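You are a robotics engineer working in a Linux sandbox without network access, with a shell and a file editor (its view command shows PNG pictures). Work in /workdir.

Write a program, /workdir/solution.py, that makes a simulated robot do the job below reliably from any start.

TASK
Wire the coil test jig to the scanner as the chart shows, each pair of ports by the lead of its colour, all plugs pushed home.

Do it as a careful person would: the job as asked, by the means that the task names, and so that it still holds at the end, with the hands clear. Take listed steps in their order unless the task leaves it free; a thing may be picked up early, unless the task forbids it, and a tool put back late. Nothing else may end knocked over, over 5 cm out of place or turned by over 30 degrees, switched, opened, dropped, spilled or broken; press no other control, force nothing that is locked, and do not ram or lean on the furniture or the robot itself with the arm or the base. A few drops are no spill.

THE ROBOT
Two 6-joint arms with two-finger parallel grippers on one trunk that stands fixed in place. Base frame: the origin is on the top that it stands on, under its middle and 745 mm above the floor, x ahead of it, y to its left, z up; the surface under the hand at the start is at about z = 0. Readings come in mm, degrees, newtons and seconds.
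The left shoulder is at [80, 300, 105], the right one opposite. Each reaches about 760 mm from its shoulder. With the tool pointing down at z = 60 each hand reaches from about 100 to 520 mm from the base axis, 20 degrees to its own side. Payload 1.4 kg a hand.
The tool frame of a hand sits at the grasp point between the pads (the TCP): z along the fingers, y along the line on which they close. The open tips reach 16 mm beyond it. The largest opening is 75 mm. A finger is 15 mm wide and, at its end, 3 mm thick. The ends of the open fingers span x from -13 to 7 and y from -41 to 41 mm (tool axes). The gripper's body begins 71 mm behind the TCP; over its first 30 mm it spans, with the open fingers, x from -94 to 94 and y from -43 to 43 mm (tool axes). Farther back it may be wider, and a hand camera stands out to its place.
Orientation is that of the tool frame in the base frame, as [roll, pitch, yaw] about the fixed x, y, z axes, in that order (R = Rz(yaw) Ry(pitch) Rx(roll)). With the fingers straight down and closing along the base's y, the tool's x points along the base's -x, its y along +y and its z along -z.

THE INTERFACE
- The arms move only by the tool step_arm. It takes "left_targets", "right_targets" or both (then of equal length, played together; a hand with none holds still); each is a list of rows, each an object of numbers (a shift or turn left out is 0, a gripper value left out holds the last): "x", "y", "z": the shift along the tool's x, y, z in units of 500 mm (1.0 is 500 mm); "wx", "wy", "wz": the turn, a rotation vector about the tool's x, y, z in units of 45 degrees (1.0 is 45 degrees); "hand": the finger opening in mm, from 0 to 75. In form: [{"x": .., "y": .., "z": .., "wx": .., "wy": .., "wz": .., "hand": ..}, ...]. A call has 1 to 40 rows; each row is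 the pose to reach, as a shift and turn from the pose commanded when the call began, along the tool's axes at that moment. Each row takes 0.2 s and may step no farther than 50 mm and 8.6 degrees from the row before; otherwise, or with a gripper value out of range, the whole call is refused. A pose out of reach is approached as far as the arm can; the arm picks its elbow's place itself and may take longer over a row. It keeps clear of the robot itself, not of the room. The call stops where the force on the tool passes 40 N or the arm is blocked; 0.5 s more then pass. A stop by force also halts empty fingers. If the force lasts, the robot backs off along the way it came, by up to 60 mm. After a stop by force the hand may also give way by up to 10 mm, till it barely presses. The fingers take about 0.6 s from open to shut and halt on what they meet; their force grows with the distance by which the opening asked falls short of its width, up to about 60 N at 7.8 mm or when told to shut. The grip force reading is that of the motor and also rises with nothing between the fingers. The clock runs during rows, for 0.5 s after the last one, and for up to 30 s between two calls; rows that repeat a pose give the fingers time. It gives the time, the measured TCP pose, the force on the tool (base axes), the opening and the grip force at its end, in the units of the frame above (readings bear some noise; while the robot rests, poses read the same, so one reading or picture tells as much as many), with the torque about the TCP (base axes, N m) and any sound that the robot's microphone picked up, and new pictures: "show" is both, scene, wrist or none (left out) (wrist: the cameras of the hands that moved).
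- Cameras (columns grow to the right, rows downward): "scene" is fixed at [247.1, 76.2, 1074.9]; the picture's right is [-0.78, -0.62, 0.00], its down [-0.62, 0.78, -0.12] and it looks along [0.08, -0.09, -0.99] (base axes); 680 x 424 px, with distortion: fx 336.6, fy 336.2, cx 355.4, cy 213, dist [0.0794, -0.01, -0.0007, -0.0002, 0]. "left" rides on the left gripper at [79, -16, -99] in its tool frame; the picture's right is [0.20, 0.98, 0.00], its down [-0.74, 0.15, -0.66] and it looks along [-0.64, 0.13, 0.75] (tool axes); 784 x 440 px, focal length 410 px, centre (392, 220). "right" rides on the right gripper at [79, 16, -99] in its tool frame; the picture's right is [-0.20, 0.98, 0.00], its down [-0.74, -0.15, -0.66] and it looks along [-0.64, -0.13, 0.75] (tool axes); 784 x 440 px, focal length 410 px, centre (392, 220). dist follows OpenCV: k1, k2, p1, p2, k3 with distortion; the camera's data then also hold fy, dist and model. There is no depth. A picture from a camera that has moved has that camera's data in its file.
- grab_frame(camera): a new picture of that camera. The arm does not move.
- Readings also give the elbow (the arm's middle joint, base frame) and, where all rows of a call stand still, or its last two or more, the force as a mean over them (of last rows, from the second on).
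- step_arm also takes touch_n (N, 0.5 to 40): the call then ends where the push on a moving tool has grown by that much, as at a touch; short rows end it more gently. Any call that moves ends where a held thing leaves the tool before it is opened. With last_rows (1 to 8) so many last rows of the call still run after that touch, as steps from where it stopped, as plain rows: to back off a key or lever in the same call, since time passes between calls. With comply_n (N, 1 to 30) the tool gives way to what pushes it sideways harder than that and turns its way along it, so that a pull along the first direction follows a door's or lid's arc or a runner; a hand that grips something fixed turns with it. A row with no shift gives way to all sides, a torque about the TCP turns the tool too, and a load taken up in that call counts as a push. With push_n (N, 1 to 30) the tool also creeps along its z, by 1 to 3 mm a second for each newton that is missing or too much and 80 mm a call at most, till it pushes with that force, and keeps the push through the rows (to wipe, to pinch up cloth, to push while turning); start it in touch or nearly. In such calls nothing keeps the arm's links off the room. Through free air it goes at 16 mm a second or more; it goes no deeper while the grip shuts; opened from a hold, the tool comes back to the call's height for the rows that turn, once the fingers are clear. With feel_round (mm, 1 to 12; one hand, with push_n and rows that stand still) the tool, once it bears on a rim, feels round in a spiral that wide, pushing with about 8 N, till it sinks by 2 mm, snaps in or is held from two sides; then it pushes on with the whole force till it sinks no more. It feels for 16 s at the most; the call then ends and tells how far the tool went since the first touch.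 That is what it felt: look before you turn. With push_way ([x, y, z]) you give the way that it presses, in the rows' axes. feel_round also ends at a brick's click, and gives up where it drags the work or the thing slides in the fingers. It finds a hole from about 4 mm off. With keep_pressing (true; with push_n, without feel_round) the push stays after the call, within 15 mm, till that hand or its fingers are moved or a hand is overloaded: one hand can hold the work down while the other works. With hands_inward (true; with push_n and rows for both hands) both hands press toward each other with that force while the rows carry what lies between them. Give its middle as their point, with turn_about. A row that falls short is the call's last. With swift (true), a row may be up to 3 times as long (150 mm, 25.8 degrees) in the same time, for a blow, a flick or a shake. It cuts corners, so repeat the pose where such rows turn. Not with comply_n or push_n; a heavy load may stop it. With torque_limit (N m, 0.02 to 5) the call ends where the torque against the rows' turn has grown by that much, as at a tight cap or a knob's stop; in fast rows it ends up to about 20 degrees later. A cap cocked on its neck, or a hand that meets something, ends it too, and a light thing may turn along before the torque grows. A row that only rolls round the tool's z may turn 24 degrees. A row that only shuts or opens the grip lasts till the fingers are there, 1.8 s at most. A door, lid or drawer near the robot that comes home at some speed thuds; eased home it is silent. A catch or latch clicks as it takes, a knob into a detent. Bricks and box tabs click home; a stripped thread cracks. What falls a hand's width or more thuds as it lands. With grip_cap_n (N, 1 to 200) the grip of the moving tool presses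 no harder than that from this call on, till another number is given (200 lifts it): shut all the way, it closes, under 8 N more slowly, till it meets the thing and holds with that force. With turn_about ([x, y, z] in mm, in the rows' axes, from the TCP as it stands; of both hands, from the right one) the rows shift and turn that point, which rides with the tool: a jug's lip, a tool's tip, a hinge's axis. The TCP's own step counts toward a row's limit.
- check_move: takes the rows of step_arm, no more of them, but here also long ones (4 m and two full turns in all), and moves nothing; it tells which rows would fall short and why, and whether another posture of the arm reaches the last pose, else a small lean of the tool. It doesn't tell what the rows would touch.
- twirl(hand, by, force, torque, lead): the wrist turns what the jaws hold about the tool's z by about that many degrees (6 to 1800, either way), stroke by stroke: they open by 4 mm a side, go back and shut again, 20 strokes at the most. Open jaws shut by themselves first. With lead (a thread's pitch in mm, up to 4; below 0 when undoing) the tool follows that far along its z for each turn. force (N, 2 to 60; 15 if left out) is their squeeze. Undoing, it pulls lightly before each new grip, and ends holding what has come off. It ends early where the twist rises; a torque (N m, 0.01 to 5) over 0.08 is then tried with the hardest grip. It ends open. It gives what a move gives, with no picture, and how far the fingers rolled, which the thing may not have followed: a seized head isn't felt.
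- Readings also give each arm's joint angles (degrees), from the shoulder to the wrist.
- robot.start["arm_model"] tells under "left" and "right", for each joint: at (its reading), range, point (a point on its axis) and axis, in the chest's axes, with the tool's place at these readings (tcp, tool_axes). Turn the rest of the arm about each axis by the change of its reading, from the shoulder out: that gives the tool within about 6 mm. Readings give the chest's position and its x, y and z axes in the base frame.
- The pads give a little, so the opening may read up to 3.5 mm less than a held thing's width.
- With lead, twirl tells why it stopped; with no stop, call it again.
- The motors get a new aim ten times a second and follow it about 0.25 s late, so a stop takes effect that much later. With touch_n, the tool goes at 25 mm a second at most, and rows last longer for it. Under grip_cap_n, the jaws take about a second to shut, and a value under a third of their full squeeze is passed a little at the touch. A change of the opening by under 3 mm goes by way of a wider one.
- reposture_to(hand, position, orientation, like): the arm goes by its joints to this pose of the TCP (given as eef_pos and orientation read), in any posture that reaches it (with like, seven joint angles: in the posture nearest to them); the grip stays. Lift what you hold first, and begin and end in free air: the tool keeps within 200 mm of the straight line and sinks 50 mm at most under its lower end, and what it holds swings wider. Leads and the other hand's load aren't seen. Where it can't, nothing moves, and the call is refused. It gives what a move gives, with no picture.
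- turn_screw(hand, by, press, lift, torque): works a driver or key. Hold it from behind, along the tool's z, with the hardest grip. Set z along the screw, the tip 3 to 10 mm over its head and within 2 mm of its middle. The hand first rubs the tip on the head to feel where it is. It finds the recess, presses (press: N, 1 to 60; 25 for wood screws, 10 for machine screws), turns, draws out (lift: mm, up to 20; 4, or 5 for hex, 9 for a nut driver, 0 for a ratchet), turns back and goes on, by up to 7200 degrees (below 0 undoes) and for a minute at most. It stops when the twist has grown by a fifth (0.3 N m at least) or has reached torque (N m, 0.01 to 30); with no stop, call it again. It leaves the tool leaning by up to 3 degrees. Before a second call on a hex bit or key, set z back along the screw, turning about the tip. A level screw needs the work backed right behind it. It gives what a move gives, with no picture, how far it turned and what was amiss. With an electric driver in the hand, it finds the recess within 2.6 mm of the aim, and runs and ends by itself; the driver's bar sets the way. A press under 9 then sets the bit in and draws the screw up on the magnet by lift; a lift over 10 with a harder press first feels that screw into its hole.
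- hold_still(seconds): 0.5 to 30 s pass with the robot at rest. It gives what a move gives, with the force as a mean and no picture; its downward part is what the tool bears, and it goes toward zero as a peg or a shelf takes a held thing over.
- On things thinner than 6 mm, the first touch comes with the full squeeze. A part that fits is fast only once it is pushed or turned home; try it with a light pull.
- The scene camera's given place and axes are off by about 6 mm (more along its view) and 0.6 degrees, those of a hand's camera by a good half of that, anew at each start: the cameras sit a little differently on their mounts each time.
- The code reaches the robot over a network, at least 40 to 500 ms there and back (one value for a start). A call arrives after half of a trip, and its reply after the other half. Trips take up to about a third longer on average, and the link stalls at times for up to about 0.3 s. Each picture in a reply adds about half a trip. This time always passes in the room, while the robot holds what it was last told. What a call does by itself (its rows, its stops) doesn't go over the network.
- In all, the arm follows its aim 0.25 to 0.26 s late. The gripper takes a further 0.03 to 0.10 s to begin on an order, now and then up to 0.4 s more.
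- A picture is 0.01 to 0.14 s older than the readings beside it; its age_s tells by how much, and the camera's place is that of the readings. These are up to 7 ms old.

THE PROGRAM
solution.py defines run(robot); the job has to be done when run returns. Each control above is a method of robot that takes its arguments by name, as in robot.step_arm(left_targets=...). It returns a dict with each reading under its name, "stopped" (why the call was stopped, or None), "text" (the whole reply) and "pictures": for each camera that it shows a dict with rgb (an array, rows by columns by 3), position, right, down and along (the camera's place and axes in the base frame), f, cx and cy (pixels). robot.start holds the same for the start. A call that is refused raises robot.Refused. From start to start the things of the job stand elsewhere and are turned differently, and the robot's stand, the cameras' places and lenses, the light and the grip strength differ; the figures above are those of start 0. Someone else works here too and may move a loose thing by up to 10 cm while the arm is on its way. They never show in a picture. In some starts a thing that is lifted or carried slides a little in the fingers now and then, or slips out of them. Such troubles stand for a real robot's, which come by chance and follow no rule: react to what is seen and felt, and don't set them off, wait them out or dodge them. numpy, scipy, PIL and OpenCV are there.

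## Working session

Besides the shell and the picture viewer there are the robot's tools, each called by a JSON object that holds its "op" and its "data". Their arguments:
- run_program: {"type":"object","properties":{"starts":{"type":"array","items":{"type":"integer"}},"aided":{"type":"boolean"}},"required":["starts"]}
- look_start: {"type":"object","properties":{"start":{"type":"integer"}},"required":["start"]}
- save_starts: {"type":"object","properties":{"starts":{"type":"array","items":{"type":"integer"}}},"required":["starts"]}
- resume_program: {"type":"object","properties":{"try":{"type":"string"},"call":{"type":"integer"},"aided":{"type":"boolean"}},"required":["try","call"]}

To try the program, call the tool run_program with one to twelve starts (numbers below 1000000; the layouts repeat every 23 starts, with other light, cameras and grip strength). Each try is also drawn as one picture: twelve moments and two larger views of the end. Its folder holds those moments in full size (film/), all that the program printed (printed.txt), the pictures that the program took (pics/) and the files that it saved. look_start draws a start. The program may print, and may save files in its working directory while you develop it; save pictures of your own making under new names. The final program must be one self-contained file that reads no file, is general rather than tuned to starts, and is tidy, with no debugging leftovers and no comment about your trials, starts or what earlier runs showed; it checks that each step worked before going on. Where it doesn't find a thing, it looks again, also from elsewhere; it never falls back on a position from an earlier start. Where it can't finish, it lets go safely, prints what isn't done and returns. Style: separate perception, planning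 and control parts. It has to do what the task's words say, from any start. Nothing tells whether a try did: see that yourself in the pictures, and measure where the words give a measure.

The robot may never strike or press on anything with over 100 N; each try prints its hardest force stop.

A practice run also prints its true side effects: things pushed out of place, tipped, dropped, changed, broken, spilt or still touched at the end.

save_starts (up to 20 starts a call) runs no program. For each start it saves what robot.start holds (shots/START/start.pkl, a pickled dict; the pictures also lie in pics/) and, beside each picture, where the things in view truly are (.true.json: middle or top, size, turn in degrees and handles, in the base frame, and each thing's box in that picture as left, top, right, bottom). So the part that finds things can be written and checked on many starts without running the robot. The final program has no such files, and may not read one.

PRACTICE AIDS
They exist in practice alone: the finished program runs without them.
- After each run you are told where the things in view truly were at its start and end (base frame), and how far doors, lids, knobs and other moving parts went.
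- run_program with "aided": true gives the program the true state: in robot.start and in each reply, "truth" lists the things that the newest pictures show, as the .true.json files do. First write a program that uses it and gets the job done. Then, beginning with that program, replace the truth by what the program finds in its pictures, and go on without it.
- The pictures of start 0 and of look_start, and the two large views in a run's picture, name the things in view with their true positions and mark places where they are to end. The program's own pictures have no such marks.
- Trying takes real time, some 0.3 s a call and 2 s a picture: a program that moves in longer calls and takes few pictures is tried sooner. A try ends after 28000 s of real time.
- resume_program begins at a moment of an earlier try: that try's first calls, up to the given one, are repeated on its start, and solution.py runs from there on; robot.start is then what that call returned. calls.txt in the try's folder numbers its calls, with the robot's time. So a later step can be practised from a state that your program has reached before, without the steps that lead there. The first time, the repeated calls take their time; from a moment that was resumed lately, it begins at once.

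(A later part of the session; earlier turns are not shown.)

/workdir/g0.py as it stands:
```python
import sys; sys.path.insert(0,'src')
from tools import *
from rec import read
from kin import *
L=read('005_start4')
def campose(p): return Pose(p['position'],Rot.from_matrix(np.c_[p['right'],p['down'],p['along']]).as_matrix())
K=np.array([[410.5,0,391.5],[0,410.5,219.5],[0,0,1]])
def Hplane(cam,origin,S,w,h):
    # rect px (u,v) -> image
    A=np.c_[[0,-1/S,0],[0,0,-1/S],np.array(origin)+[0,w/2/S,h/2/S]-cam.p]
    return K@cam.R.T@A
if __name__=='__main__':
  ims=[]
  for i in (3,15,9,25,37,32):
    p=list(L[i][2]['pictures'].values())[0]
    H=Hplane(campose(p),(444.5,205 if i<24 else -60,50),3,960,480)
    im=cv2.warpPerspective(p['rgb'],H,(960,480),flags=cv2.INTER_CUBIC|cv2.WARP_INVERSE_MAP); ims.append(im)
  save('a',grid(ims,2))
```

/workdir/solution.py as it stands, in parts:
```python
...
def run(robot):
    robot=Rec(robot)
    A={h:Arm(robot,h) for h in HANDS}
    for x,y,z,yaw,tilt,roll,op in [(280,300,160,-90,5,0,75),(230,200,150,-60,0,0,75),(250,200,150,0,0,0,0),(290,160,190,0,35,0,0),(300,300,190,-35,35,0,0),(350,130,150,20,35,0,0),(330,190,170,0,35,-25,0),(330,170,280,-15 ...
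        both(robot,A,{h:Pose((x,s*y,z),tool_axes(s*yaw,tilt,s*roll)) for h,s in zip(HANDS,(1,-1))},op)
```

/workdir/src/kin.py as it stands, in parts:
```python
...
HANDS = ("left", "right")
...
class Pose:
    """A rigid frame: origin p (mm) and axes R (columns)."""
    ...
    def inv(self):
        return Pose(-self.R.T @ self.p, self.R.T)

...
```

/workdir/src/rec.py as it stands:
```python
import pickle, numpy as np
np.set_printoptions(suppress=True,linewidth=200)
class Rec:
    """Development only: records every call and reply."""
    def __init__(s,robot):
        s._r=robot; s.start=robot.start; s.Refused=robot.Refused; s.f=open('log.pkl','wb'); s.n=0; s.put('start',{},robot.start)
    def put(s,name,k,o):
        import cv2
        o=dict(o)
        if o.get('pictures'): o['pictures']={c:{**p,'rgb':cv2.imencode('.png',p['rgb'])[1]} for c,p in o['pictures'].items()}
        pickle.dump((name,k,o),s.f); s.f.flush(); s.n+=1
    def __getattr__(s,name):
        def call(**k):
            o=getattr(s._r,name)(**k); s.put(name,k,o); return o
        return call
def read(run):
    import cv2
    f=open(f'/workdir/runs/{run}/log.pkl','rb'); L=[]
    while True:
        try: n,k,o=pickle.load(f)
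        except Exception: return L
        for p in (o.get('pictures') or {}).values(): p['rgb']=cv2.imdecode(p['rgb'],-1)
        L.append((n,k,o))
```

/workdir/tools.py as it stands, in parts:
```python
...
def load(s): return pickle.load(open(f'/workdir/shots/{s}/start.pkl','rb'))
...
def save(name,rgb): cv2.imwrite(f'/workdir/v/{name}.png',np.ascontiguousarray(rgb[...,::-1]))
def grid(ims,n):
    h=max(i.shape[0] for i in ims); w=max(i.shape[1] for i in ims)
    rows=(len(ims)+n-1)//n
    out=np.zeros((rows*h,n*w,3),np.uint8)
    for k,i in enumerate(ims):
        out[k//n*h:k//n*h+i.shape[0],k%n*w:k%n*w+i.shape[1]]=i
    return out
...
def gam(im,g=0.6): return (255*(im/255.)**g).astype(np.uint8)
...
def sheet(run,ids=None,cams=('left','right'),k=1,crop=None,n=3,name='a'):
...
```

```bash
cd /workdir; for d in runs/01[5-9]* runs/02*; do echo $d; head -1 $d/printed.txt; tail -1 $d/printed.txt; done
```

```text
runs/015_start0
1372.6 7.1 3.3 None [[5.0, 3.0, 2.0], [5.0, -1.0, 1.0]]
1418.6 5.0 20.8 None [[0.0, 2.0, -3.0], [1.0, -1.0, -2.0]]
runs/015_start1
1327.9 7.3 3.3 None [[5.0, 2.0, 2.0], [4.0, -3.0, 1.0]]
1376.1 5.0 22.4 None [[1.0, 2.0, -2.0], [-0.0, -1.0, -3.0]]
runs/015_start10
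1411.0 6.6 3.4 None [[6.0, 3.0, 1.0], [6.0, -3.0, 1.0]]
1451.7 3.8 23.9 None [[-1.0, -0.0, -3.0], [2.0, 1.0, -1.0]]
runs/015_start12
1406.8 6.7 3.4 None [[6.0, 2.0, 1.0], [6.0, -2.0, 1.0]]
1445.2 3.4 19.6 None [[1.0, -0.0, -3.0], [0.0, 1.0, -5.0]]
runs/015_start14
1374.1 8.9 3.5 None [[5.0, 3.0, 2.0], [4.0, -2.0, 2.0]]
1418.7 4.6 19.1 None [[3.0, -3.0, -3.0], [4.0, 1.0, -2.0]]
runs/015_start16
1411.2 6.5 3.4 None [[5.0, 2.0, 1.0], [6.0, -2.0, 2.0]]
1449.3 3.7 20.2 None [[0.0, -2.0, -1.0], [2.0, 1.0, -1.0]]
runs/015_start19
1372.5 8.3 3.3 None [[6.0, 3.0, 2.0], [6.0, -2.0, 1.0]]
1417.8 4.3 20.6 None [[2.0, 0.0, -1.0], [1.0, 1.0, -2.0]]
runs/015_start2
1327.7 7.7 3.2 None [[6.0, 4.0, 2.0], [6.0, -2.0, 1.0]]
1370.6 3.5 18.3 None [[-1.0, 1.0, -1.0], [0.0, 0.0, -0.0]]
runs/015_start21
1327.8 7.2 3.4 None [[5.0, 2.0, 1.0], [6.0, -1.0, 1.0]]
1374.3 5.1 21.4 None [[2.0, -1.0, -0.0], [1.0, 0.0, -3.0]]
runs/015_start3
1328.1 7.4 3.3 None [[5.0, 3.0, 1.0], [5.0, -2.0, 1.0]]
1374.4 6.2 20.0 None [[1.0, -1.0, -3.0], [2.0, -2.0, -2.0]]
runs/015_start5
1370.3 6.6 3.2 None [[6.0, 2.0, 1.0], [4.0, -2.0, 1.0]]
1412.9 4.2 18.8 None [[2.0, 1.0, -3.0], [1.0, -0.0, -2.0]]
runs/015_start7
1407.8 6.0 3.2 None [[5.0, 3.0, 2.0], [4.0, -2.0, 2.0]]
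1444.5 3.1 18.1 None [[2.0, 2.0, -3.0], [2.0, 1.0, -1.0]]
runs/02*head: cannot open 'runs/02*/printed.txt' for reading: No such file or directory
tail: cannot open 'runs/02*/printed.txt' for reading: No such file or directory
```

```bash
cd /workdir; python3 -c "
from tools import *
sheet('015_start21',[0,1,2,3,4,5,6,7,8,9],k=0.5,n=4)"
```

```text
(no output)
```

View /workdir/v/a.png

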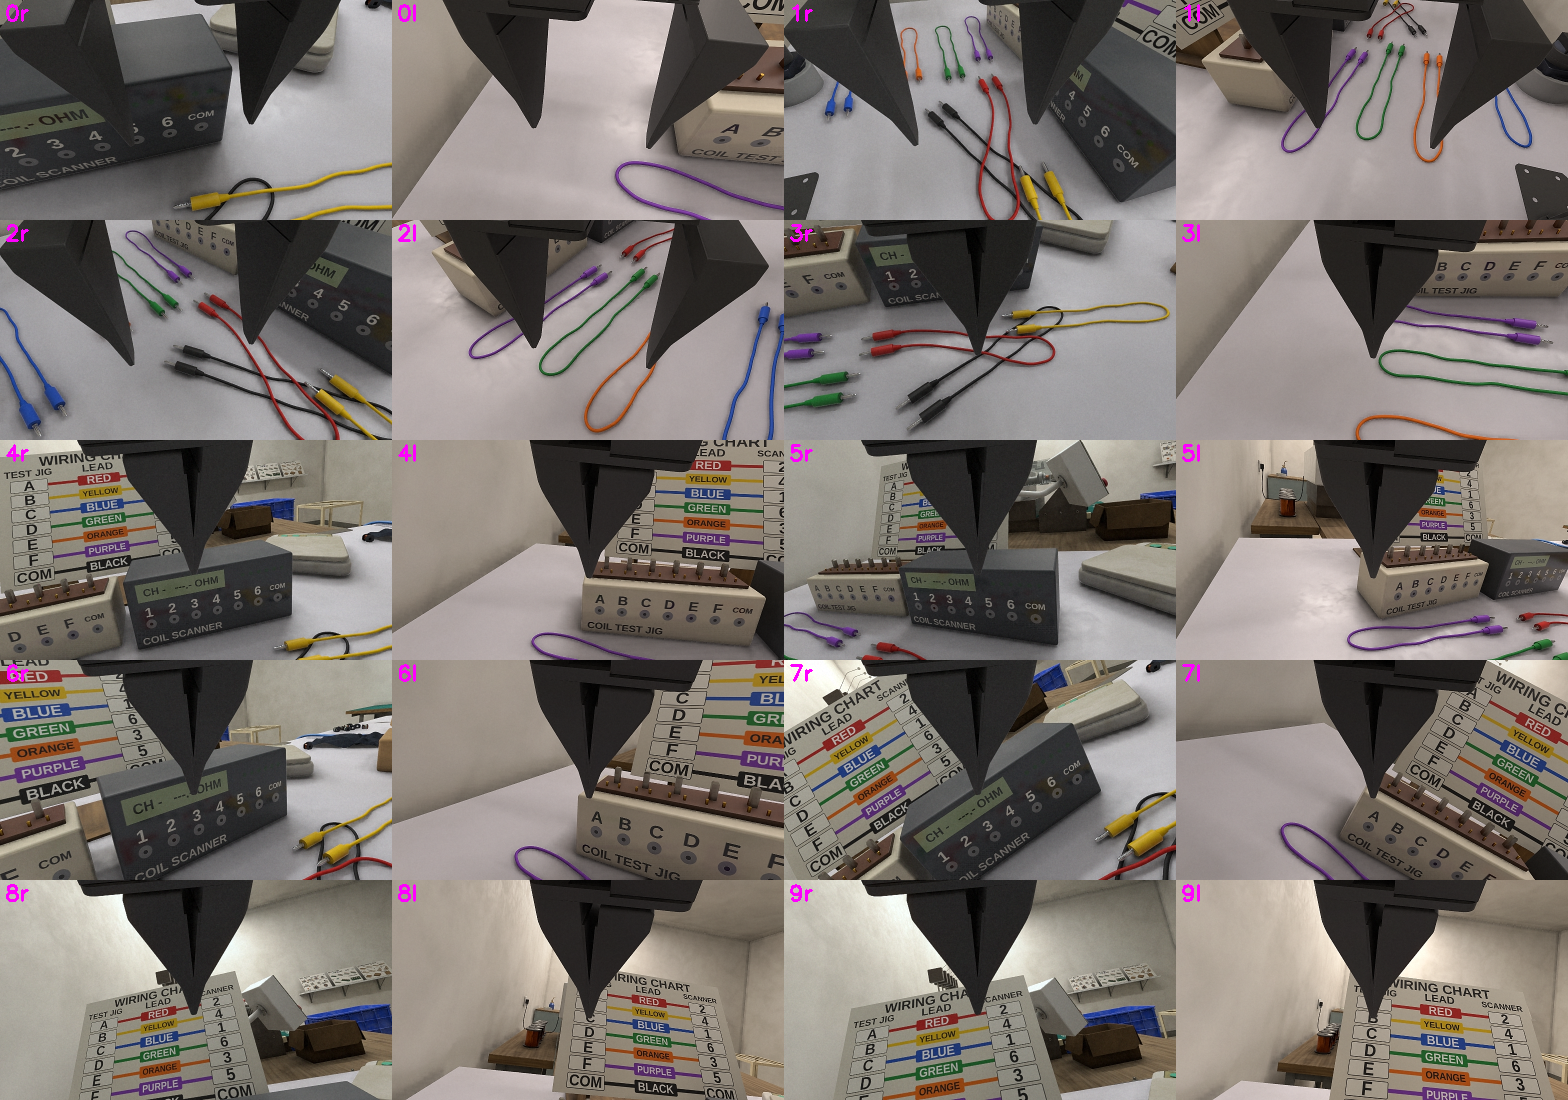

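View /workdir/runs/015_start21/film.png

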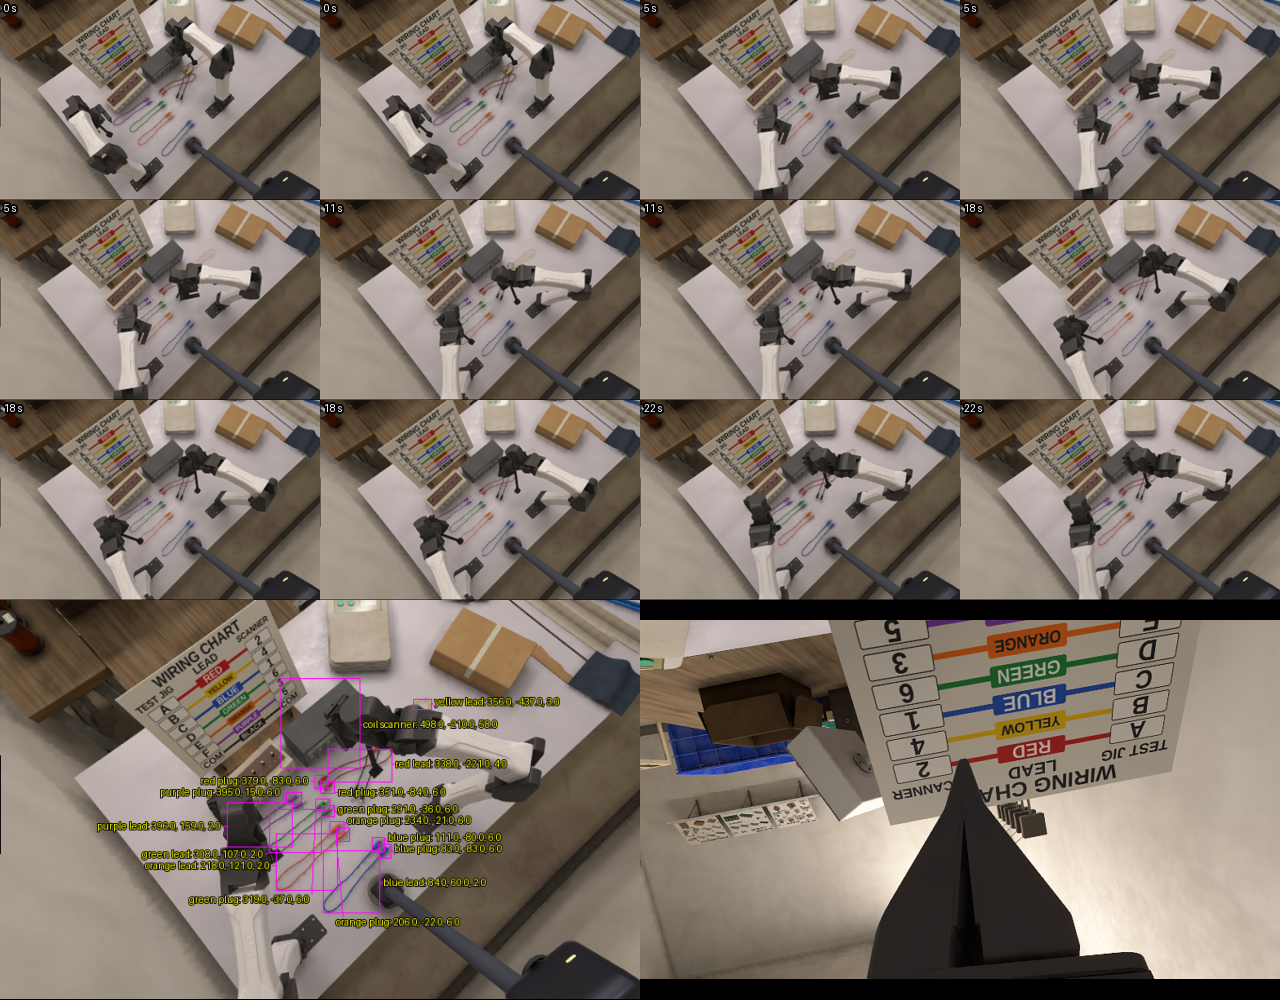

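```bash
cd /workdir; python3 - <<'E'
from tools import *
from kin import *
np.set_printoptions(suppress=True,linewidth=200,precision=2)
for s in range(23):
    st=load(s); out=[]
    for h in HANDS:
        p=st['pictures'][h]
        T=Pose(st[h+'_eef_pos'],Rot.from_euler('xyz',st[h+'_orientation'],degrees=True).as_matrix())
        C=Pose(p['position'],np.array([p['right'],p['down'],p['along']]).T)
        M=T.inv()@C
        out+=[p['rgb'].shape[:2],{k:v for k,v in p.items() if k not in('rgb','position','right','down','along')},M.p,M.R[:,2]]
    if s<8 or s>20: print(s,*out)
print(st['pictures']['left']['right'],st['pictures']['left']['position'],st.keys())
E
cat g1.py | head -80; cat g2.py | head -60
```

```text
0 (440, 784) {'f': 410.5, 'cx': 392.0, 'cy': 220.0, 'age_s': 0.097} [ 79.25 -15.76 -98.99] [-0.64  0.13  0.75] (440, 784) {'f': 410.5, 'cx': 392.0, 'cy': 220.0, 'age_s': 0.108} [ 78.56  17.18 -99.78] [-0.64 -0.13  0.75]
1 (440, 784) {'f': 410.5, 'cx': 392.0, 'cy': 220.0, 'age_s': 0.031} [ 79.47 -16.   -99.16] [-0.64  0.13  0.76] (440, 784) {'f': 410.5, 'cx': 392.0, 'cy': 220.0, 'age_s': 0.047} [ 79.14  17.06 -99.7 ] [-0.64 -0.13  0.75]
2 (440, 784) {'f': 410.5, 'cx': 392.0, 'cy': 220.0, 'age_s': 0.038} [ 79.4  -15.69 -98.89] [-0.64  0.13  0.76] (440, 784) {'f': 410.5, 'cx': 392.0, 'cy': 220.0, 'age_s': 0.037} [ 79.2   17.4  -99.72] [-0.64 -0.13  0.76]
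3 (440, 784) {'f': 410.5, 'cx': 392.0, 'cy': 220.0, 'age_s': 0.048} [ 79.13 -16.73 -98.86] [-0.64  0.13  0.76] (440, 784) {'f': 410.5, 'cx': 392.0, 'cy': 220.0, 'age_s': 0.028} [ 79.71  15.78 -99.96] [-0.64 -0.13  0.75]
4 (440, 784) {'f': 410.5, 'cx': 392.0, 'cy': 220.0, 'age_s': 0.035} [ 78.85 -16.58 -99.24] [-0.64  0.13  0.76] (440, 784) {'f': 410.5, 'cx': 392.0, 'cy': 220.0, 'age_s': 0.019} [ 78.65  15.81 -99.69] [-0.64 -0.13  0.75]
5 (440, 784) {'f': 410.5, 'cx': 392.0, 'cy': 220.0, 'age_s': 0.039} [ 79.17 -15.9  -98.96] [-0.64  0.13  0.75] (440, 784) {'f': 410.5, 'cx': 392.0, 'cy': 220.0, 'age_s': 0.017} [ 78.59  17.58 -99.77] [-0.64 -0.13  0.75]
6 (440, 784) {'f': 410.5, 'cx': 392.0, 'cy': 220.0, 'age_s': 0.039} [ 79.45 -16.49 -98.67] [-0.64  0.13  0.75] (440, 784) {'f': 410.5, 'cx': 392.0, 'cy': 220.0, 'age_s': 0.045} [ 79.78  16.73 -99.73] [-0.64 -0.13  0.75]
7 (440, 784) {'f': 410.5, 'cx': 392.0, 'cy': 220.0, 'age_s': 0.027} [ 79.5  -15.6  -98.51] [-0.64  0.13  0.75] (440, 784) {'f': 410.5, 'cx': 392.0, 'cy': 220.0, 'age_s': 0.048} [ 79.06  17.32 -99.63] [-0.64 -0.13  0.75]
21 (440, 784) {'f': 410.5, 'cx': 392.0, 'cy': 220.0, 'age_s': 0.041} [ 78.6 -16.5 -98.8] [-0.64  0.13  0.75] (440, 784) {'f': 410.5, 'cx': 392.0, 'cy': 220.0, 'age_s': 0.027} [ 78.85  15.65 -99.77] [-0.64 -0.13  0.75]
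22 (440, 784) {'f': 410.5, 'cx': 392.0, 'cy': 220.0, 'age_s': 0.044} [ 79.53 -16.83 -99.06] [-0.64  0.13  0.75] (440, 784) {'f': 410.5, 'cx': 392.0, 'cy': 220.0, 'age_s': 0.041} [  79.7    16.46 -100.38] [-0.64 -0.13  0.76]
[-0.21  0.98 -0.01] [319.1 278.  217.3] dict_keys(['stopped', 'text', 'clock', 'left_eef_pos', 'left_orientation', 'left_contact_force', 'left_torque', 'left_grip_width', 'left_grip_force', 'left_joint angles', 'left_elbow', 'right_eef_pos', 'right_orientation', 'right_contact_force', 'right_torque', 'right_grip_width', 'right_grip_force', 'right_joint angles', 'right_elbow', 'chest position', 'chest axes', 'pictures', 'arm_model'])
from g0 import *
from scipy.optimize import least_squares
from scipy.sparse import lil_matrix
np.set_printoptions(precision=2,suppress=True,linewidth=200)
S=3;W,Hh=1080,600
def rect(p,cam,org): return cv2.warpPerspective(cv2.cvtColor(p['rgb'],cv2.COLOR_RGB2GRAY).astype(np.float32),Hplane(cam,org,S,W,Hh),(W,Hh),flags=cv2.INTER_CUBIC|cv2.WARP_INVERSE_MAP)
def sub(m):
    _,v,_,(x,y)=cv2.minMaxLoc(m)
    if not(0<x<m.shape[1]-1 and 0<y<m.shape[0]-1): return 0,None
    f=lambda a,b,c:.5*(a-c)/(a-2*b+c)
    return v,np.array([x+f(*m[y,x-1:x+2]),y+f(*m[y-1:y+2,x])])
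def proj(cam,P):
    c=cam.inv()(P); return c[:,:2]/c[:,2:]*410.5+[391.5,219.5]
def to3(uv,org): return np.c_[np.full(len(uv),org[0]),org[1]-(uv[:,0]-W/2)/S,org[2]-(uv[:,1]-Hh/2)/S]
def run(ref,ids,org,rings,others):
    pics={i:list(L[i][2]['pictures'].values())[0] for i in ids}
    cams={i:campose(p) for i,p in pics.items()}; read_={i:c for i,c in cams.items()}
    P=to3(np.array(rings+others,float)+60,org)
    for it in range(5):
        T=rect(pics[ref],cams[ref],org); obs=[]
        uv=np.c_[(org[1]-P[:,1])*S+W/2,(org[2]-P[:,2])*S+Hh/2]
        if it>0:
          yy,xx=np.mgrid[-30:31,-30:31]; rr=np.hypot(xx,yy)/S
          sg=1 if ref>24 else -1
          ring=(np.clip((7.2-rr)*3+.5,0,1)*sg-np.clip((2.3-rr)*3+.5,0,1)*.7).astype(np.float32)
          for k in range(7):
            v,d=sub(cv2.matchTemplate(cv2.getRectSubPix(T,(81,81),tuple(uv[k])),ring,cv2.TM_CCOEFF_NORMED)); uv[k]+=d-10
          P=to3(uv,org)
        for i in ids:
            I=rect(pics[i],cams[i],org); off=np.zeros(2)
            if it==0:
                maps=[cv2.dilate(cv2.matchTemplate(cv2.getRectSubPix(I,(241,241),tuple(u)),cv2.getRectSubPix(T,(61,61),tuple(u)),cv2.TM_CCOEFF_NORMED),np.ones((15,15))).clip(0.5,1) for u in uv]
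                off=np.array(cv2.minMaxLoc(cv2.GaussianBlur(sum(maps),(0,0),3))[3])-90.
            r=24 if it<2 else 8
            for k,u in enumerate(uv):
                v,d=sub(cv2.matchTemplate(cv2.getRectSubPix(I,(61+2*r,)*2,tuple(u+off)),cv2.getRectSubPix(T,(61,61),tuple(u)),cv2.TM_CCOEFF_NORMED))
                if v>(0.8 if it<2 else .9): obs.append((ids.index(i),k,*proj(cams[i],to3((u+off+d-r)[None],org))[0]))
        obs=np.array(obs); n=len(ids)
        def unpack(x):
            cs=[Pose(read_[i].p+x[6*a:6*a+3],rot(x[6*a+3:6*a+6])@read_[i].R) for a,i in enumerate(ids)]
            return cs,np.c_[np.full(len(P),org[0]),x[6*n:].reshape(-1,2)]
        def res(x):
            cs,Q=unpack(x); r=[]
            for a,c in enumerate(cs):
                o=obs[obs[:,0]==a]; r+=[(proj(c,Q[o[:,1].astype(int)])-o[:,2:]).ravel(),x[6*a:6*a+6]*0.002]
            r+=[[Q[0,2]-Q[6,2],Q[0,1]-Q[6,1]-6*PITCH,Q[3,1]-org[1],Q[3,2]-ZP]]
            return np.concatenate(r)
        x0=np.r_[np.concatenate([np.r_[cams[i].p-read_[i].p,rotvec(cams[i].R@read_[i].R.T)] for i in ids]),P[:,1:].ravel()]
        s=least_squares(res,x0,loss='soft_l1',f_scale=.5 if it else 3,max_nfev=60)
        cs,P=unpack(s.x); cams=dict(zip(ids,cs)); print(it,len(obs),np.median(abs(s.fun)))
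    print((P-[org[0],org[1],ZP])[:,1:].T)
    for a,i in enumerate(ids):
        h='left' if i<24 else 'right'; o=L[i][2]; E=cams[i]@read_[i].inv(); tcp=np.array(o[h+'_eef_pos'])
        print(i,int((obs[:,0]==a).sum()),'cam',cams[i].p-read_[i].p,'tcp',E(tcp)-tcp,'rot',rotvec(E.R),o[h+'_joint angles'])
    return cams,pics
PITCH=34.67;ZP=40
cs,ps=run(25,[25,26,27,28,29,30,31,32,33,34,35,36,37,38],(444.5,-60,50),[(130+98*i,183+2.6*i) for i in range(7)],[(130+98*i,130+2.6*i) for i in range(7)]+[(110+50*i,259+i) for i in range(7)]+[(140,42),(200,42),(290,46),(360,47),(420,48)])
a=[cv2.warpPerspective(ps[i]['rgb'],Hplane(cs[i],(444.5,-60,50),3,960,480),(960,480),flags=cv2.INTER_CUBIC|cv2.WARP_INVERSE_MAP) for i in (27,37)]
PITCH=34.67
cj,pj=run(3,[3,4,5,6,7,8,9,10,11,12,13,14,15,16],(444.5,205,50),[(184+92.3*i,222-2.3*i) for i in range(7)],[(184+92.3*i,170-2.6*i) for i in range(7)]+[(165+52*i,297-i) for i in range(6)])
a+=[cv2.warpPerspective(pj[i]['rgb'],Hplane(cj[i],(444.5,205,50),3,960,480),(960,480),flags=cv2.INTER_CUBIC|cv2.WARP_INVERSE_MAP) for i in (9,15)]
save('a',grid(a,2))
pickle.dump({i:(c.p,c.R) for i,c in {**cs,**cj}.items()},open('cams4.pkl','wb'))
from g0 import *
from scipy.optimize import least_squares
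np.set_printoptions(precision=2,suppress=True,linewidth=200)
C={i:Pose(*v) for i,v in pickle.load(open('cams4.pkl','rb')).items()}
st=L[0][2]
for h,ids in (('left',range(3,17)),('right',range(25,39))):
    ch=Chain(st['arm_model'][h],np.array([0,0,105.])); D=[]
    for i in ids:
        o=L[i][2]; T=Pose(o[h+'_eef_pos'],Rot.from_euler('xyz',o[h+'_orientation'],degrees=True).as_matrix())
        q=ch.inverse(T,np.array(o[h+'_joint angles'])[ch.used]); D.append((q,T.inv()@campose(o['pictures'][h]),C[i]))
    M=Pose(np.mean([d[1].p for d in D],0),D[0][1].R)
    for use in (0,1):
      def res(x):
        r=[]
        B=Pose([x[12],x[13],0],rot([0,0,x[14]]))
        for q,m,c in D:
            T,ax,pt=ch.frames(q)
            tq=np.cross(T.p-60*T.R[:,2]-pt,-UP); tq=(tq*ax).sum(1)/300
            P=ch.forward(q+x[:6]+use*x[15:21]*tq)@M@Pose(x[6:9],rot(x[9:12])); c=Pose([444.5,0,0])@B@Pose([-444.5,0,0])@c
            r+=[(P.p-c.p)/.7,rotvec(P.R@c.R.T)/.15]
        return np.concatenate(r+[x[:6]/2,x[6:9]/2,x[9:12]/.4,x[12:14]/(100 if h=='left' else .5),x[14:15]/.3,x[15:]/2])
      s=least_squares(res,np.zeros(21)); print(h,s.x); r=s.fun[:6*len(D)].reshape(-1,6)*([.7]*3+[.15]*3); print(r.std(0),abs(r).max(0))
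```

```bash
mkdir -p /workdir/p && cd /workdir/p && cat > a_base.py <<'E'
"""Wires the coil test jig to the scanner as the wiring chart shows.

Parts: geometry, perception, planning, control and the job. Lengths are in mm, angles in
degrees and forces in N; places are in the base frame unless a name says otherwise.
"""
import itertools

import cv2
import numpy as np
from scipy.optimize import least_squares, linear_sum_assignment, minimize
from scipy.spatial.transform import Rotation

cv2.setNumThreads(1)

HANDS = ("left", "right")
SIDE = {"left": 1, "right": -1}

# A plug, along its axis from the middle of the barrel toward the pin.
BARREL_RADIUS, BARREL_HALF = 6.2, 14.5
CONE_END, PIN_END = -24.5, 31.5

# A front panel. Its frame lies in the middle port, with x into the box and z up.
PORT_HEIGHT, PORT_PITCH, PORT_COUNT = 42.0, 34.0, 7
PORTS = np.array([[0.0, PORT_PITCH * (3 - k), 0.0] for k in range(PORT_COUNT)])
LABEL_RISE = 19.5
BOX_HALF_WIDTH, BOX_DEPTH = 130.0, 105.0
BOX_HEIGHT = {"jig": 88.0, "scanner": 115.0}

# The gripper, in its tool frame. The toe is the corner of the fingertip that the camera sees.
TOE = np.array([7.0, 0.0, 15.0])
FINGER_SECTIONS = [(15, -4, 3), (-3, -19, 7), (-22, -38, 13), (-36, -56, 19), (-45, -75, 24), (-49, -94, 26), (-71, -94, 26)]
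"""Sections of a finger: z, the x of its front edge and its thickness. The rear edge is straight."""


class Trouble(Exception):
    """A step did not work; the job may try it again in another way."""


# ---------------------------------------------------------------------------------------------
# Geometry
# ---------------------------------------------------------------------------------------------

UP = np.array([0.0, 0.0, 1.0])


def unit(vector):
    return np.asarray(vector, float) / np.linalg.norm(vector)


def turn(vector):
    return Rotation.from_rotvec(vector, degrees=True).as_matrix()


def turn_vector(matrix):
    return Rotation.from_matrix(matrix).as_rotvec(degrees=True)


def wrap(angle):
    return (angle + 180) % 360 - 180


def heading_of(direction):
    return np.degrees(np.arctan2(direction[1], direction[0]))


def tool_axes(heading, tilt, roll=0.0):
    """Fingers tilted forward from straight down, facing a heading and rolled about it."""
    return Rotation.from_euler("ZXY", [heading, roll, 180 - tilt], degrees=True).as_matrix()


class Pose:
    """A rigid frame: origin p and axes R (columns). Calling it maps points out of the frame."""

    def __init__(self, p=(0, 0, 0), R=None):
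        self.p = np.array(p, float)
        self.R = np.eye(3) if R is None else np.array(R, float)

    @staticmethod
    def level(x, y, z, heading):
        return Pose((x, y, z), turn([0, 0, heading]))

    @staticmethod
    def placing(own_point, at, R):
        """The frame with axes R that has one of its own points at a given place."""
        return Pose(np.asarray(at, float) - R @ own_point, R)

    @property
    def heading(self):
        return heading_of(self.R[:, 0])

    def __matmul__(self, other):
        return Pose(self.p + self.R @ other.p, self.R @ other.R)

    def __call__(self, points):
        return np.asarray(points, float) @ self.R.T + self.p

    def inv(self):
        return Pose(-self.R.T @ self.p, self.R.T)

    def shifted(self, by):
        return Pose(self.p + by, self.R)

    def nudged(self, change):
        """Shifted and turned by six numbers, along and about its own axes."""
        return self @ Pose(change[:3], turn(change[3:]))

    def steps_to(self, other, length, angle):
        """Evenly spaced poses up to the other one, at most so far apart."""
        shift, swing = other.p - self.p, turn_vector(self.R.T @ other.R)
        count = int(np.ceil(max(np.linalg.norm(shift) / length, np.linalg.norm(swing) / angle, 1e-6)))
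        shares = np.arange(1, count + 1) / count
        return [Pose(self.p + s * shift, self.R @ R) for s, R in zip(shares, turn(np.outer(shares, swing)))]


class Chain:
    """Kinematics of one arm, from the model that the robot reports."""

    def __init__(self, model, chest):
        self.used = [j for j, axis in enumerate(model["axis"]) if np.any(axis)]
        self.at, self.limits, points, axes = (np.array(model[key], float)[self.used] for key in ("at", "range", "point", "axis"))
        self.axes = axes / np.linalg.norm(axes, axis=1, keepdims=True)
        self.points = points + chest
        self.tool = Pose(np.add(model["tcp"], chest), Rotation.from_matrix(np.transpose(model["tool_axes"])).as_matrix())

    def frames(self, q):
        """The tool's pose, each joint's axis and a point on each axis."""
        R, p = np.eye(3), np.zeros(3)
        axes, points = np.empty((6, 3)), np.empty((6, 3))
        for j, swing in enumerate(turn(self.axes * (q - self.at)[:, None])):
            axes[j], points[j] = R @ self.axes[j], R @ self.points[j] + p
            R = R @ swing
            p = points[j] - R @ self.points[j]
        return Pose(p, R) @ self.tool, axes, points

    def forward(self, q):
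        return self.frames(q)[0]

    def jacobian(self, q, own_point=(0, 0, 0)):
        """Shift of a point of the tool, and the tool's turn, for each degree of each joint."""
        tool, axes, points = self.frames(q)
        return np.vstack([np.radians(np.cross(axes, tool(own_point) - points)).T, axes.T])

    def inverse(self, pose, seed):
        """Joint angles for a pose, or None where there are none near the seed."""
        q = np.array(seed, float)
        for _ in range(25):
            now, axes, points = self.frames(q)
            miss = np.r_[pose.p - now.p, 3 * turn_vector(pose.R @ now.R.T)]
            if np.abs(miss).max() < 0.01:
                return q
            J = np.vstack([np.radians(np.cross(axes, now.p - points)).T, 3 * axes.T])
            step = np.linalg.solve(J.T @ J + 1e-3 * np.eye(6), J.T @ miss)
            q += step / max(1.0, np.abs(step).max() / 30)
        return None

    def margin(self, q):
        """How far the joints are from their limits."""
        return -np.inf if q is None else min((q - self.limits[:, 0]).min(), (self.limits[:, 1] - q).min())


class ArmModel:
    """Where hand and camera truly are: the chain with calibrated joint offsets and camera mount."""

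    def __init__(self, chain, mount):
        self.chain, self.given_mount = chain, mount
        self.set_errors(np.zeros(12))

    def set_errors(self, errors):
        self.errors, self.offsets, self.mount = errors, errors[:6], self.given_mount.nudged(errors[6:])

    def tool(self, q):
        return self.chain.forward(q + self.offsets)

    def joints(self, tool, seed):
        q = self.chain.inverse(tool, seed + self.offsets)
        return None if q is None else q - self.offsets


def finger_corners(opening, side):
    """Corners of one finger in the tool frame, section by section."""
    return np.array([[[x, side * (opening / 2 + y), z] for x in (TOE[0], front) for y in (0, thickness)]
                     for z, front, thickness in FINGER_SECTIONS])
E
cat > b_panel.py <<'E'
from a_base import *


# ---------------------------------------------------------------------------------------------
# Perception: views
# ---------------------------------------------------------------------------------------------

class View:
    """A hand camera's picture with the state of its arm."""

    def __init__(self, picture, model, q, opening):
        self.rgb, self.model, self.q, self.opening = np.asarray(picture["rgb"]), model, q, opening
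        self.K = np.array([[picture["f"], 0, picture["cx"] - 0.5], [0, picture.get("fy", picture["f"]), picture["cy"] - 0.5], [0, 0, 1]])
        if np.any(picture.get("dist", 0)):
            self.rgb = cv2.undistort(self.rgb, self.K, np.array(picture["dist"], float))
        self.grey = cv2.cvtColor(self.rgb, cv2.COLOR_RGB2GRAY)
        self.place()

    def place(self):
        """Takes over the present calibration."""
        self.tool = self.model.tool(self.q)
        self.camera = self.tool @ self.model.mount
        self.to_camera = self.camera.inv()

    def pixels(self, points):
        seen = self.to_camera(points)
        return seen[..., :2] / np.maximum(seen[..., 2:], 1.0) * self.K[[0, 1], [0, 1]] + self.K[:2, 2]

    def on_level(self, pixels, height):
        """Where the rays through pixels meet a level plane; rays that miss it end far away."""
        rays = np.c_[pixels, np.ones(len(pixels))] @ np.linalg.inv(self.K).T @ self.camera.R.T
        return self.camera.p + rays * ((self.camera.p[2] - height) / np.maximum(-rays[:, 2:], 1e-3))

    def sheet(self, image, corner, across, down, size):
        """The image on a plane whose pixel (u, v) lies at corner + u * across + v * down; 0 where unseen."""
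        H = self.K @ np.column_stack([self.to_camera.R @ across, self.to_camera.R @ down, self.to_camera(corner)])
        flat = cv2.warpPerspective(image, H, size, flags=cv2.INTER_LINEAR | cv2.WARP_INVERSE_MAP)
        flat[H[2, 0] * np.arange(size[0]) + H[2, 1] * np.arange(size[1])[:, None] + H[2, 2] < 1] = 0
        return flat

    def outline(self, solids):
        """Mask of convex solids, each given by its corners."""
        mask = np.zeros(self.grey.shape, np.uint8)
        for corners in solids:
            seen = self.to_camera(corners)
            ahead, behind = seen[seen[:, 2] >= 5], seen[seen[:, 2] < 5]
            if len(ahead):
                cuts = [a + (b - a) * (a[2] - 5) / (a[2] - b[2]) for a in ahead for b in behind]
                hull = cv2.convexHull(self.pixels(self.camera(np.array(list(ahead) + cuts))).astype(np.float32))
                cv2.fillConvexPoly(mask, np.round(hull * 8).astype(np.int32), 1, shift=3)
        return mask

    def fingers(self, margin=3):
        """Mask of what the gripper hides."""
        solids = []
        for side in (1, -1):
            sections = finger_corners(self.opening, side)
            solids += [self.tool(np.vstack(pair)) for pair in zip(sections, sections[1:])]
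        solids.append(self.tool(list(itertools.product((-94, 12), (-48, 48), (-64, -90)))))
        return cv2.dilate(self.outline(solids), np.ones((2 * margin + 1,) * 2, np.uint8))


def sample(image, pixels):
    """Interpolated values of an image at an array of pixels; 0 outside."""
    spots = np.asarray(pixels, np.float32).reshape(-1, pixels.shape[-2], 2)
    return cv2.remap(image, spots, None, cv2.INTER_LINEAR).reshape(pixels.shape[:-1] + image.shape[2:])


def summit(scores):
    """Height and place, finer than a pixel, of the top of a score map; no height if it is on the edge."""
    _, height, _, (u, v) = cv2.minMaxLoc(scores)
    if not (0 < u < scores.shape[1] - 1 and 0 < v < scores.shape[0] - 1):
        return 0.0, np.array([u, v], float)
    rows = scores[v, u - 1:u + 2], scores[v - 1:v + 2, u]
    return height, np.array([u, v]) + [0.5 * (a - c) / min(a - 2 * b + c, -1e-9) for a, b, c in rows]


def local_peaks(scores, floor, spacing, most):
    """The highest local maxima of a map over a floor, as rows of (u, v)."""
    v, u = np.nonzero((scores > floor) & (scores >= cv2.dilate(scores, np.ones((spacing, spacing), np.uint8))))
    return np.c_[u, v][np.argsort(-scores[v, u])[:most]]


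# ---------------------------------------------------------------------------------------------
# Perception: the two front panels and the calibration of the arms
# ---------------------------------------------------------------------------------------------

class Face:
    """A view's picture laid flat on the plane of a panel."""

    def __init__(self, view, pose, scale, half_width, half_height):
        self.scale, self.middle = scale, np.array([half_width, half_height]) * scale
        plane = pose([0, half_width, half_height]), -pose.R[:, 1] / scale, -pose.R[:, 2] / scale
        size = tuple(int(2 * m + 1) for m in self.middle)
        self.grey = view.sheet(view.grey.astype(np.float32), *plane, size)
        self.seen = view.sheet(1 - view.fingers(), *plane, size).astype(np.float32)

    def spot(self, points):
        return self.middle - np.asarray(points)[..., 1:] * self.scale

    def point(self, spots):
        return np.insert((self.middle - spots) / self.scale, 0, 0.0, axis=-1)

    def patch(self, point, half, image=None):
        size = 2 * int(half * self.scale) + 1
        return cv2.getRectSubPix(self.grey if image is None else image, (size, size), tuple(self.spot(point)))

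    def shows(self, point, half):
        return self.patch(point, half, self.seen).mean() > 0.93

    def match(self, template, near, reach):
        """How well and where a template fits best within reach of a point."""
        scores = cv2.matchTemplate(self.patch(near, (len(template) // 2) / self.scale + reach), template, cv2.TM_CCOEFF_NORMED)
        height, spot = summit(scores)
        return height, self.point(self.spot(near) + spot - len(scores) // 2)


def ring_template(name, scale):
    """A port as it looks on the light jig or the dark scanner."""
    half = int(10 * scale)
    radius = np.hypot(*np.mgrid[-half:half + 1, -half:half + 1])
    ring, hole = (np.clip(r * scale - radius + 0.5, 0, 1) for r in (7.3, 2.2))
    return cv2.GaussianBlur((-ring - 0.7 * hole if name == "jig" else ring - hole).astype(np.float32), (0, 0), 0.4 * scale)


def find_port_row(view, name):
    """Pixels of a box's ports from left to right, if the view shows all of them."""
    plane = Pose((view.camera.p[0] + 270, view.camera.p[1], PORT_HEIGHT))
    face = Face(view, plane, 2.0, 430, 90)
    scores = np.zeros_like(face.grey)
    for size in (0.68, 0.82, 1.0, 1.2):
        template = ring_template(name, face.scale * size)
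        half = len(template) // 2
        scores = np.maximum(scores, np.pad(cv2.matchTemplate(face.grey, template, cv2.TM_CCOEFF_NORMED), half))
    spots = local_peaks(scores * face.seen, 0.62, 15, 60)
    best, row = 0.0, None
    for first, last in itertools.permutations(spots, 2):
        step = (last - first) / (PORT_COUNT - 1)
        if 0.6 < step[0] / (PORT_PITCH * face.scale) < 1.35 and abs(step[1]) < 0.25 * step[0]:
            misses = np.abs(first + np.outer(range(PORT_COUNT), step) - spots[:, None]) / (step[0] * np.array([0.25, 0.04]))
            misses = misses.max(axis=2)
            found = spots[misses.argmin(axis=0)]
            height = scores[found[:, 1], found[:, 0]].mean()
            if misses.min(axis=0).max() < 1 and height > max(best, 0.75):
                best, row = height, found
    return None if row is None else view.pixels(plane(face.point(row)))


class Panel:
    """The front of a box: where it stands, and marks (ports and lettering) by which it is found again."""

    MARK_HALF, SCALE = 10, 3.0

    def __init__(self, name, view, row):
        self.name = name
        self.pose = Pose.level(view.camera.p[0] + 270, view.camera.p[1], PORT_HEIGHT, 0)
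        self.pose = self.fit(view, PORTS, row, freedom=(300, 300, 15, 3, 3, 20))[0]
        self.marks = self.face = None

    def fit(self, view, points, pixels, freedom=(30, 30, 2, 0.5, 0.5, 6), start=None):
        """The pose that brings points of the panel to their pixels, and each point's miss."""
        start = start or self.pose
        level = Pose.level(*start.p[:2], PORT_HEIGHT, start.heading)
        misses = lambda change: view.pixels(level.nudged(change)(points)) - pixels
        change = least_squares(lambda x: np.r_[misses(x).ravel(), 0.4 * x / freedom], np.zeros(6), loss="soft_l1", f_scale=0.6).x
        return level.nudged(change), np.linalg.norm(misses(change), axis=1)

    def centre_rings(self, view, pose):
        """The ports that a view shows, and their exact pixels."""
        face = Face(view, pose, self.SCALE, 150, 50)
        template = ring_template(self.name, self.SCALE)
        matches = [face.match(template, port, 4) for port in PORTS]
        good = [height > 0.8 and face.shows(point, 8) for height, point in matches]
        return PORTS[good], view.pixels(pose([point for _, point in matches]))[good]

    def learn(self, view):
        """Takes the look of the marks from a view that shows the whole panel."""
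        pose = self.fit(view, *self.centre_rings(view, self.pose), freedom=(30, 30, 2, 0.1, 0.1, 6))[0]
        self.face = Face(view, pose, self.SCALE, 150, 50)
        title = np.array([[0, y, -27.0] for y in range(110, -30, -17)])
        places = np.vstack([PORTS + [0, 0, LABEL_RISE], PORTS, title])
        patches = [self.face.patch(place, self.MARK_HALF) for place in places]
        lively = 0.3 * np.median([patch.std() for patch in patches[:PORT_COUNT]])
        self.marks = [(place, patch) for place, patch in zip(places, patches)
                      if patch.std() > lively and self.face.shows(place, self.MARK_HALF)]

    def match_marks(self, view, pose, reach):
        """The marks that are seen near where a pose puts them, and their pixels."""
        face = Face(view, pose, self.SCALE, 150, 50)
        points, seen = [], []
        for place, template in self.marks:
            height, point = face.match(template, place, reach)
            if height > 0.78 and face.shows(point, self.MARK_HALF - 2):
                points.append(place)
                seen.append(point)
        return np.reshape(points, (-1, 3)), view.pixels(pose(np.reshape(seen, (-1, 3))))

    def vote_shift(self, view, pose, reach):
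        """The pose, shifted in its plane to where most of the lettering fits."""
        face = Face(view, pose, 1.5, 125 + reach, 65)
        votes = 0
        for place, template in self.marks:
            if place[2] != 0:
                small = cv2.resize(template, (31, 31), interpolation=cv2.INTER_AREA)
                area = cv2.getRectSubPix(face.grey, (31 + 3 * reach, 31 + 60), tuple(face.spot(place)))
                scores = np.clip(cv2.matchTemplate(area, small, cv2.TM_CCOEFF_NORMED) - 0.5, 0, 1) ** 2
                votes = votes + cv2.dilate(scores, np.ones((7, 13), np.uint8))
        spot = summit(cv2.GaussianBlur(votes, (0, 0), 2))[1]
        return pose @ Pose(np.r_[0, (np.array(votes.shape[::-1]) // 2 - spot) / face.scale])

    def follow(self, view, pose):
        """The panel's pose with the marks and pixels that show it, starting from a close guess; or None."""
        for reach in (7, 2):
            points, pixels = self.match_marks(view, pose, reach)
            if len(points) < 4:
                return None
            pose, misses = self.fit(view, points, pixels, start=pose)
        points, pixels = points[misses < 1.2], pixels[misses < 1.2]
        if len(points) < 5 or np.count_nonzero(points[:, 2]) < 3 or np.ptp(points[:, 1]) < 1.5 * PORT_PITCH:
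            return None
        return pose, points, pixels

    def search(self, view, widely):
        """Like follow, from where the panel was; widely, also from other distances and headings."""
        changes = [(0, 0)] + widely * list(itertools.product((0, -25, 25, -50, 50, -75, 75, -100, 100), (0, -15, 15)))[1:]
        best = None
        for depth, heading in changes:
            guess = self.pose.nudged(np.array([depth, 0, 0, 0, 0, heading]))
            found = self.follow(view, self.vote_shift(view, guess, 120 if widely else 16))
            if found and (not best or len(found[1]) > len(best[1])):
                best = found
            if best and len(best[1]) >= 10:
                break
        return best if best and len(best[1]) >= (7 if widely else 5) else None

    def locate(self, view, widely=False):
        """Brings the pose up to date from a view; tells whether the panel was found."""
        found = self.search(view, False) or (widely and self.search(view, True))
        if found:
            self.pose = found[0]
        return bool(found)

    def corners(self, margin=0.0):
        sizes = (0, BOX_DEPTH), (-BOX_HALF_WIDTH, BOX_HALF_WIDTH), (-PORT_HEIGHT, BOX_HEIGHT[self.name] - PORT_HEIGHT)
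        return self.pose(list(itertools.product(*[(low - margin, high + margin) for low, high in sizes])))
E
cat > ../dev.py <<'E'
import sys; sys.path[:0]=['/workdir/p','/workdir']
from tools import *
from a_base import *
import b_panel
np.set_printoptions(suppress=True,linewidth=220,precision=2)
SURV=[0,1,2,3,5,7,10,12,14,16,19,21]
def rpose(r,h): return Pose(r[h+'_eef_pos'],Rotation.from_euler('xyz',r[h+'_orientation'],degrees=True).as_matrix())
def views(run,ids=None,models=None):
    L=read(run); st=L[0][2]; V={}
    if 'arm_model' not in st: st['arm_model']=load(int(run.split('start')[1])%23)['arm_model']
    if models is None:
        models={}
        for h in HANDS:
            p=st['pictures'][h]; C=Pose(p['position'],Rotation.from_matrix(np.array([p['right'],p['down'],p['along']]).T).as_matrix())
            models[h]=ArmModel(Chain(st['arm_model'][h],np.array([0,0,105.])),rpose(st,h).inv()@C)
    for i,(n,k,r) in enumerate(L):
        if 'left_eef_pos' in r: last=r
        if ids is not None and i not in ids: continue
        for h,p in (r.get('pictures') or {}).items():
            if h in HANDS:
                m=models[h]; q=m.chain.inverse(rpose(last,h),np.array(last[h+'_joint angles'])[m.chain.used])
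                V[i,h]=b_panel.View(p,m,q,last[h+'_grip_width'])
    return V,models,L
def up(im): return np.ascontiguousarray(im[::-1,::-1])
E
cd /workdir; cat > t1.py <<'E'
from dev import *
from b_panel import *
import time
for s in SURV:
    V,M,L=views(f'015_start{s}'); t=time.time()
    print(s,[(i,h[0],n[0]) for (i,h),v in V.items() if i<8 for n in ('jig','scanner') if find_port_row(v,n) is not None],round(time.time()-t,1))
ims=[]
for k in ((1,'left'),(1,'right'),(3,'left'),(3,'right')):
    v=V[k]; im=gam(v.rgb).copy(); c,_=cv2.findContours(v.fingers(0),cv2.RETR_LIST,cv2.CHAIN_APPROX_NONE); cv2.drawContours(im,c,-1,(255,0,0),1); ims.append(up(im))
save('a',grid(ims,2))
E
python3 t1.py
```

```text
0 [(4, 'r', 's'), (4, 'l', 'j'), (5, 'r', 's'), (6, 'r', 's'), (7, 'r', 's')] 2.0
1 [(4, 'r', 's'), (4, 'l', 'j'), (5, 'r', 's'), (5, 'l', 'j'), (7, 'r', 's')] 1.6
2 [(4, 'r', 's'), (4, 'l', 'j'), (5, 'r', 's'), (6, 'r', 's'), (7, 'r', 's')] 1.6
3 [(4, 'r', 's'), (4, 'l', 'j'), (5, 'r', 's'), (5, 'l', 'j'), (6, 'r', 's')] 1.7
5 [(4, 'r', 's'), (4, 'l', 'j'), (5, 'r', 's'), (5, 'l', 'j'), (6, 'l', 'j'), (7, 'l', 'j')] 1.7
7 [(4, 'r', 's'), (4, 'l', 'j'), (5, 'r', 's'), (5, 'l', 'j'), (6, 'r', 's'), (7, 'r', 's')] 1.6
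10 [(4, 'r', 's'), (4, 'l', 'j'), (5, 'r', 's'), (5, 'l', 'j')] 1.6
12 [(4, 'r', 's'), (4, 'l', 'j'), (4, 'l', 's'), (7, 'l', 'j')] 1.7
14 [(4, 'l', 'j'), (5, 'l', 'j'), (7, 'l', 'j')] 1.6
16 [(4, 'r', 's'), (4, 'l', 'j'), (5, 'r', 's'), (5, 'l', 'j'), (6, 'l', 'j'), (7, 'l', 'j')] 1.5
19 [(4, 'r', 's'), (4, 'l', 'j'), (5, 'r', 's'), (5, 'l', 'j')] 1.6
21 [(4, 'r', 's'), (4, 'l', 'j'), (5, 'r', 's'), (5, 'l', 'j'), (6, 'r', 's'), (7, 'r', 's')] 1.6
```

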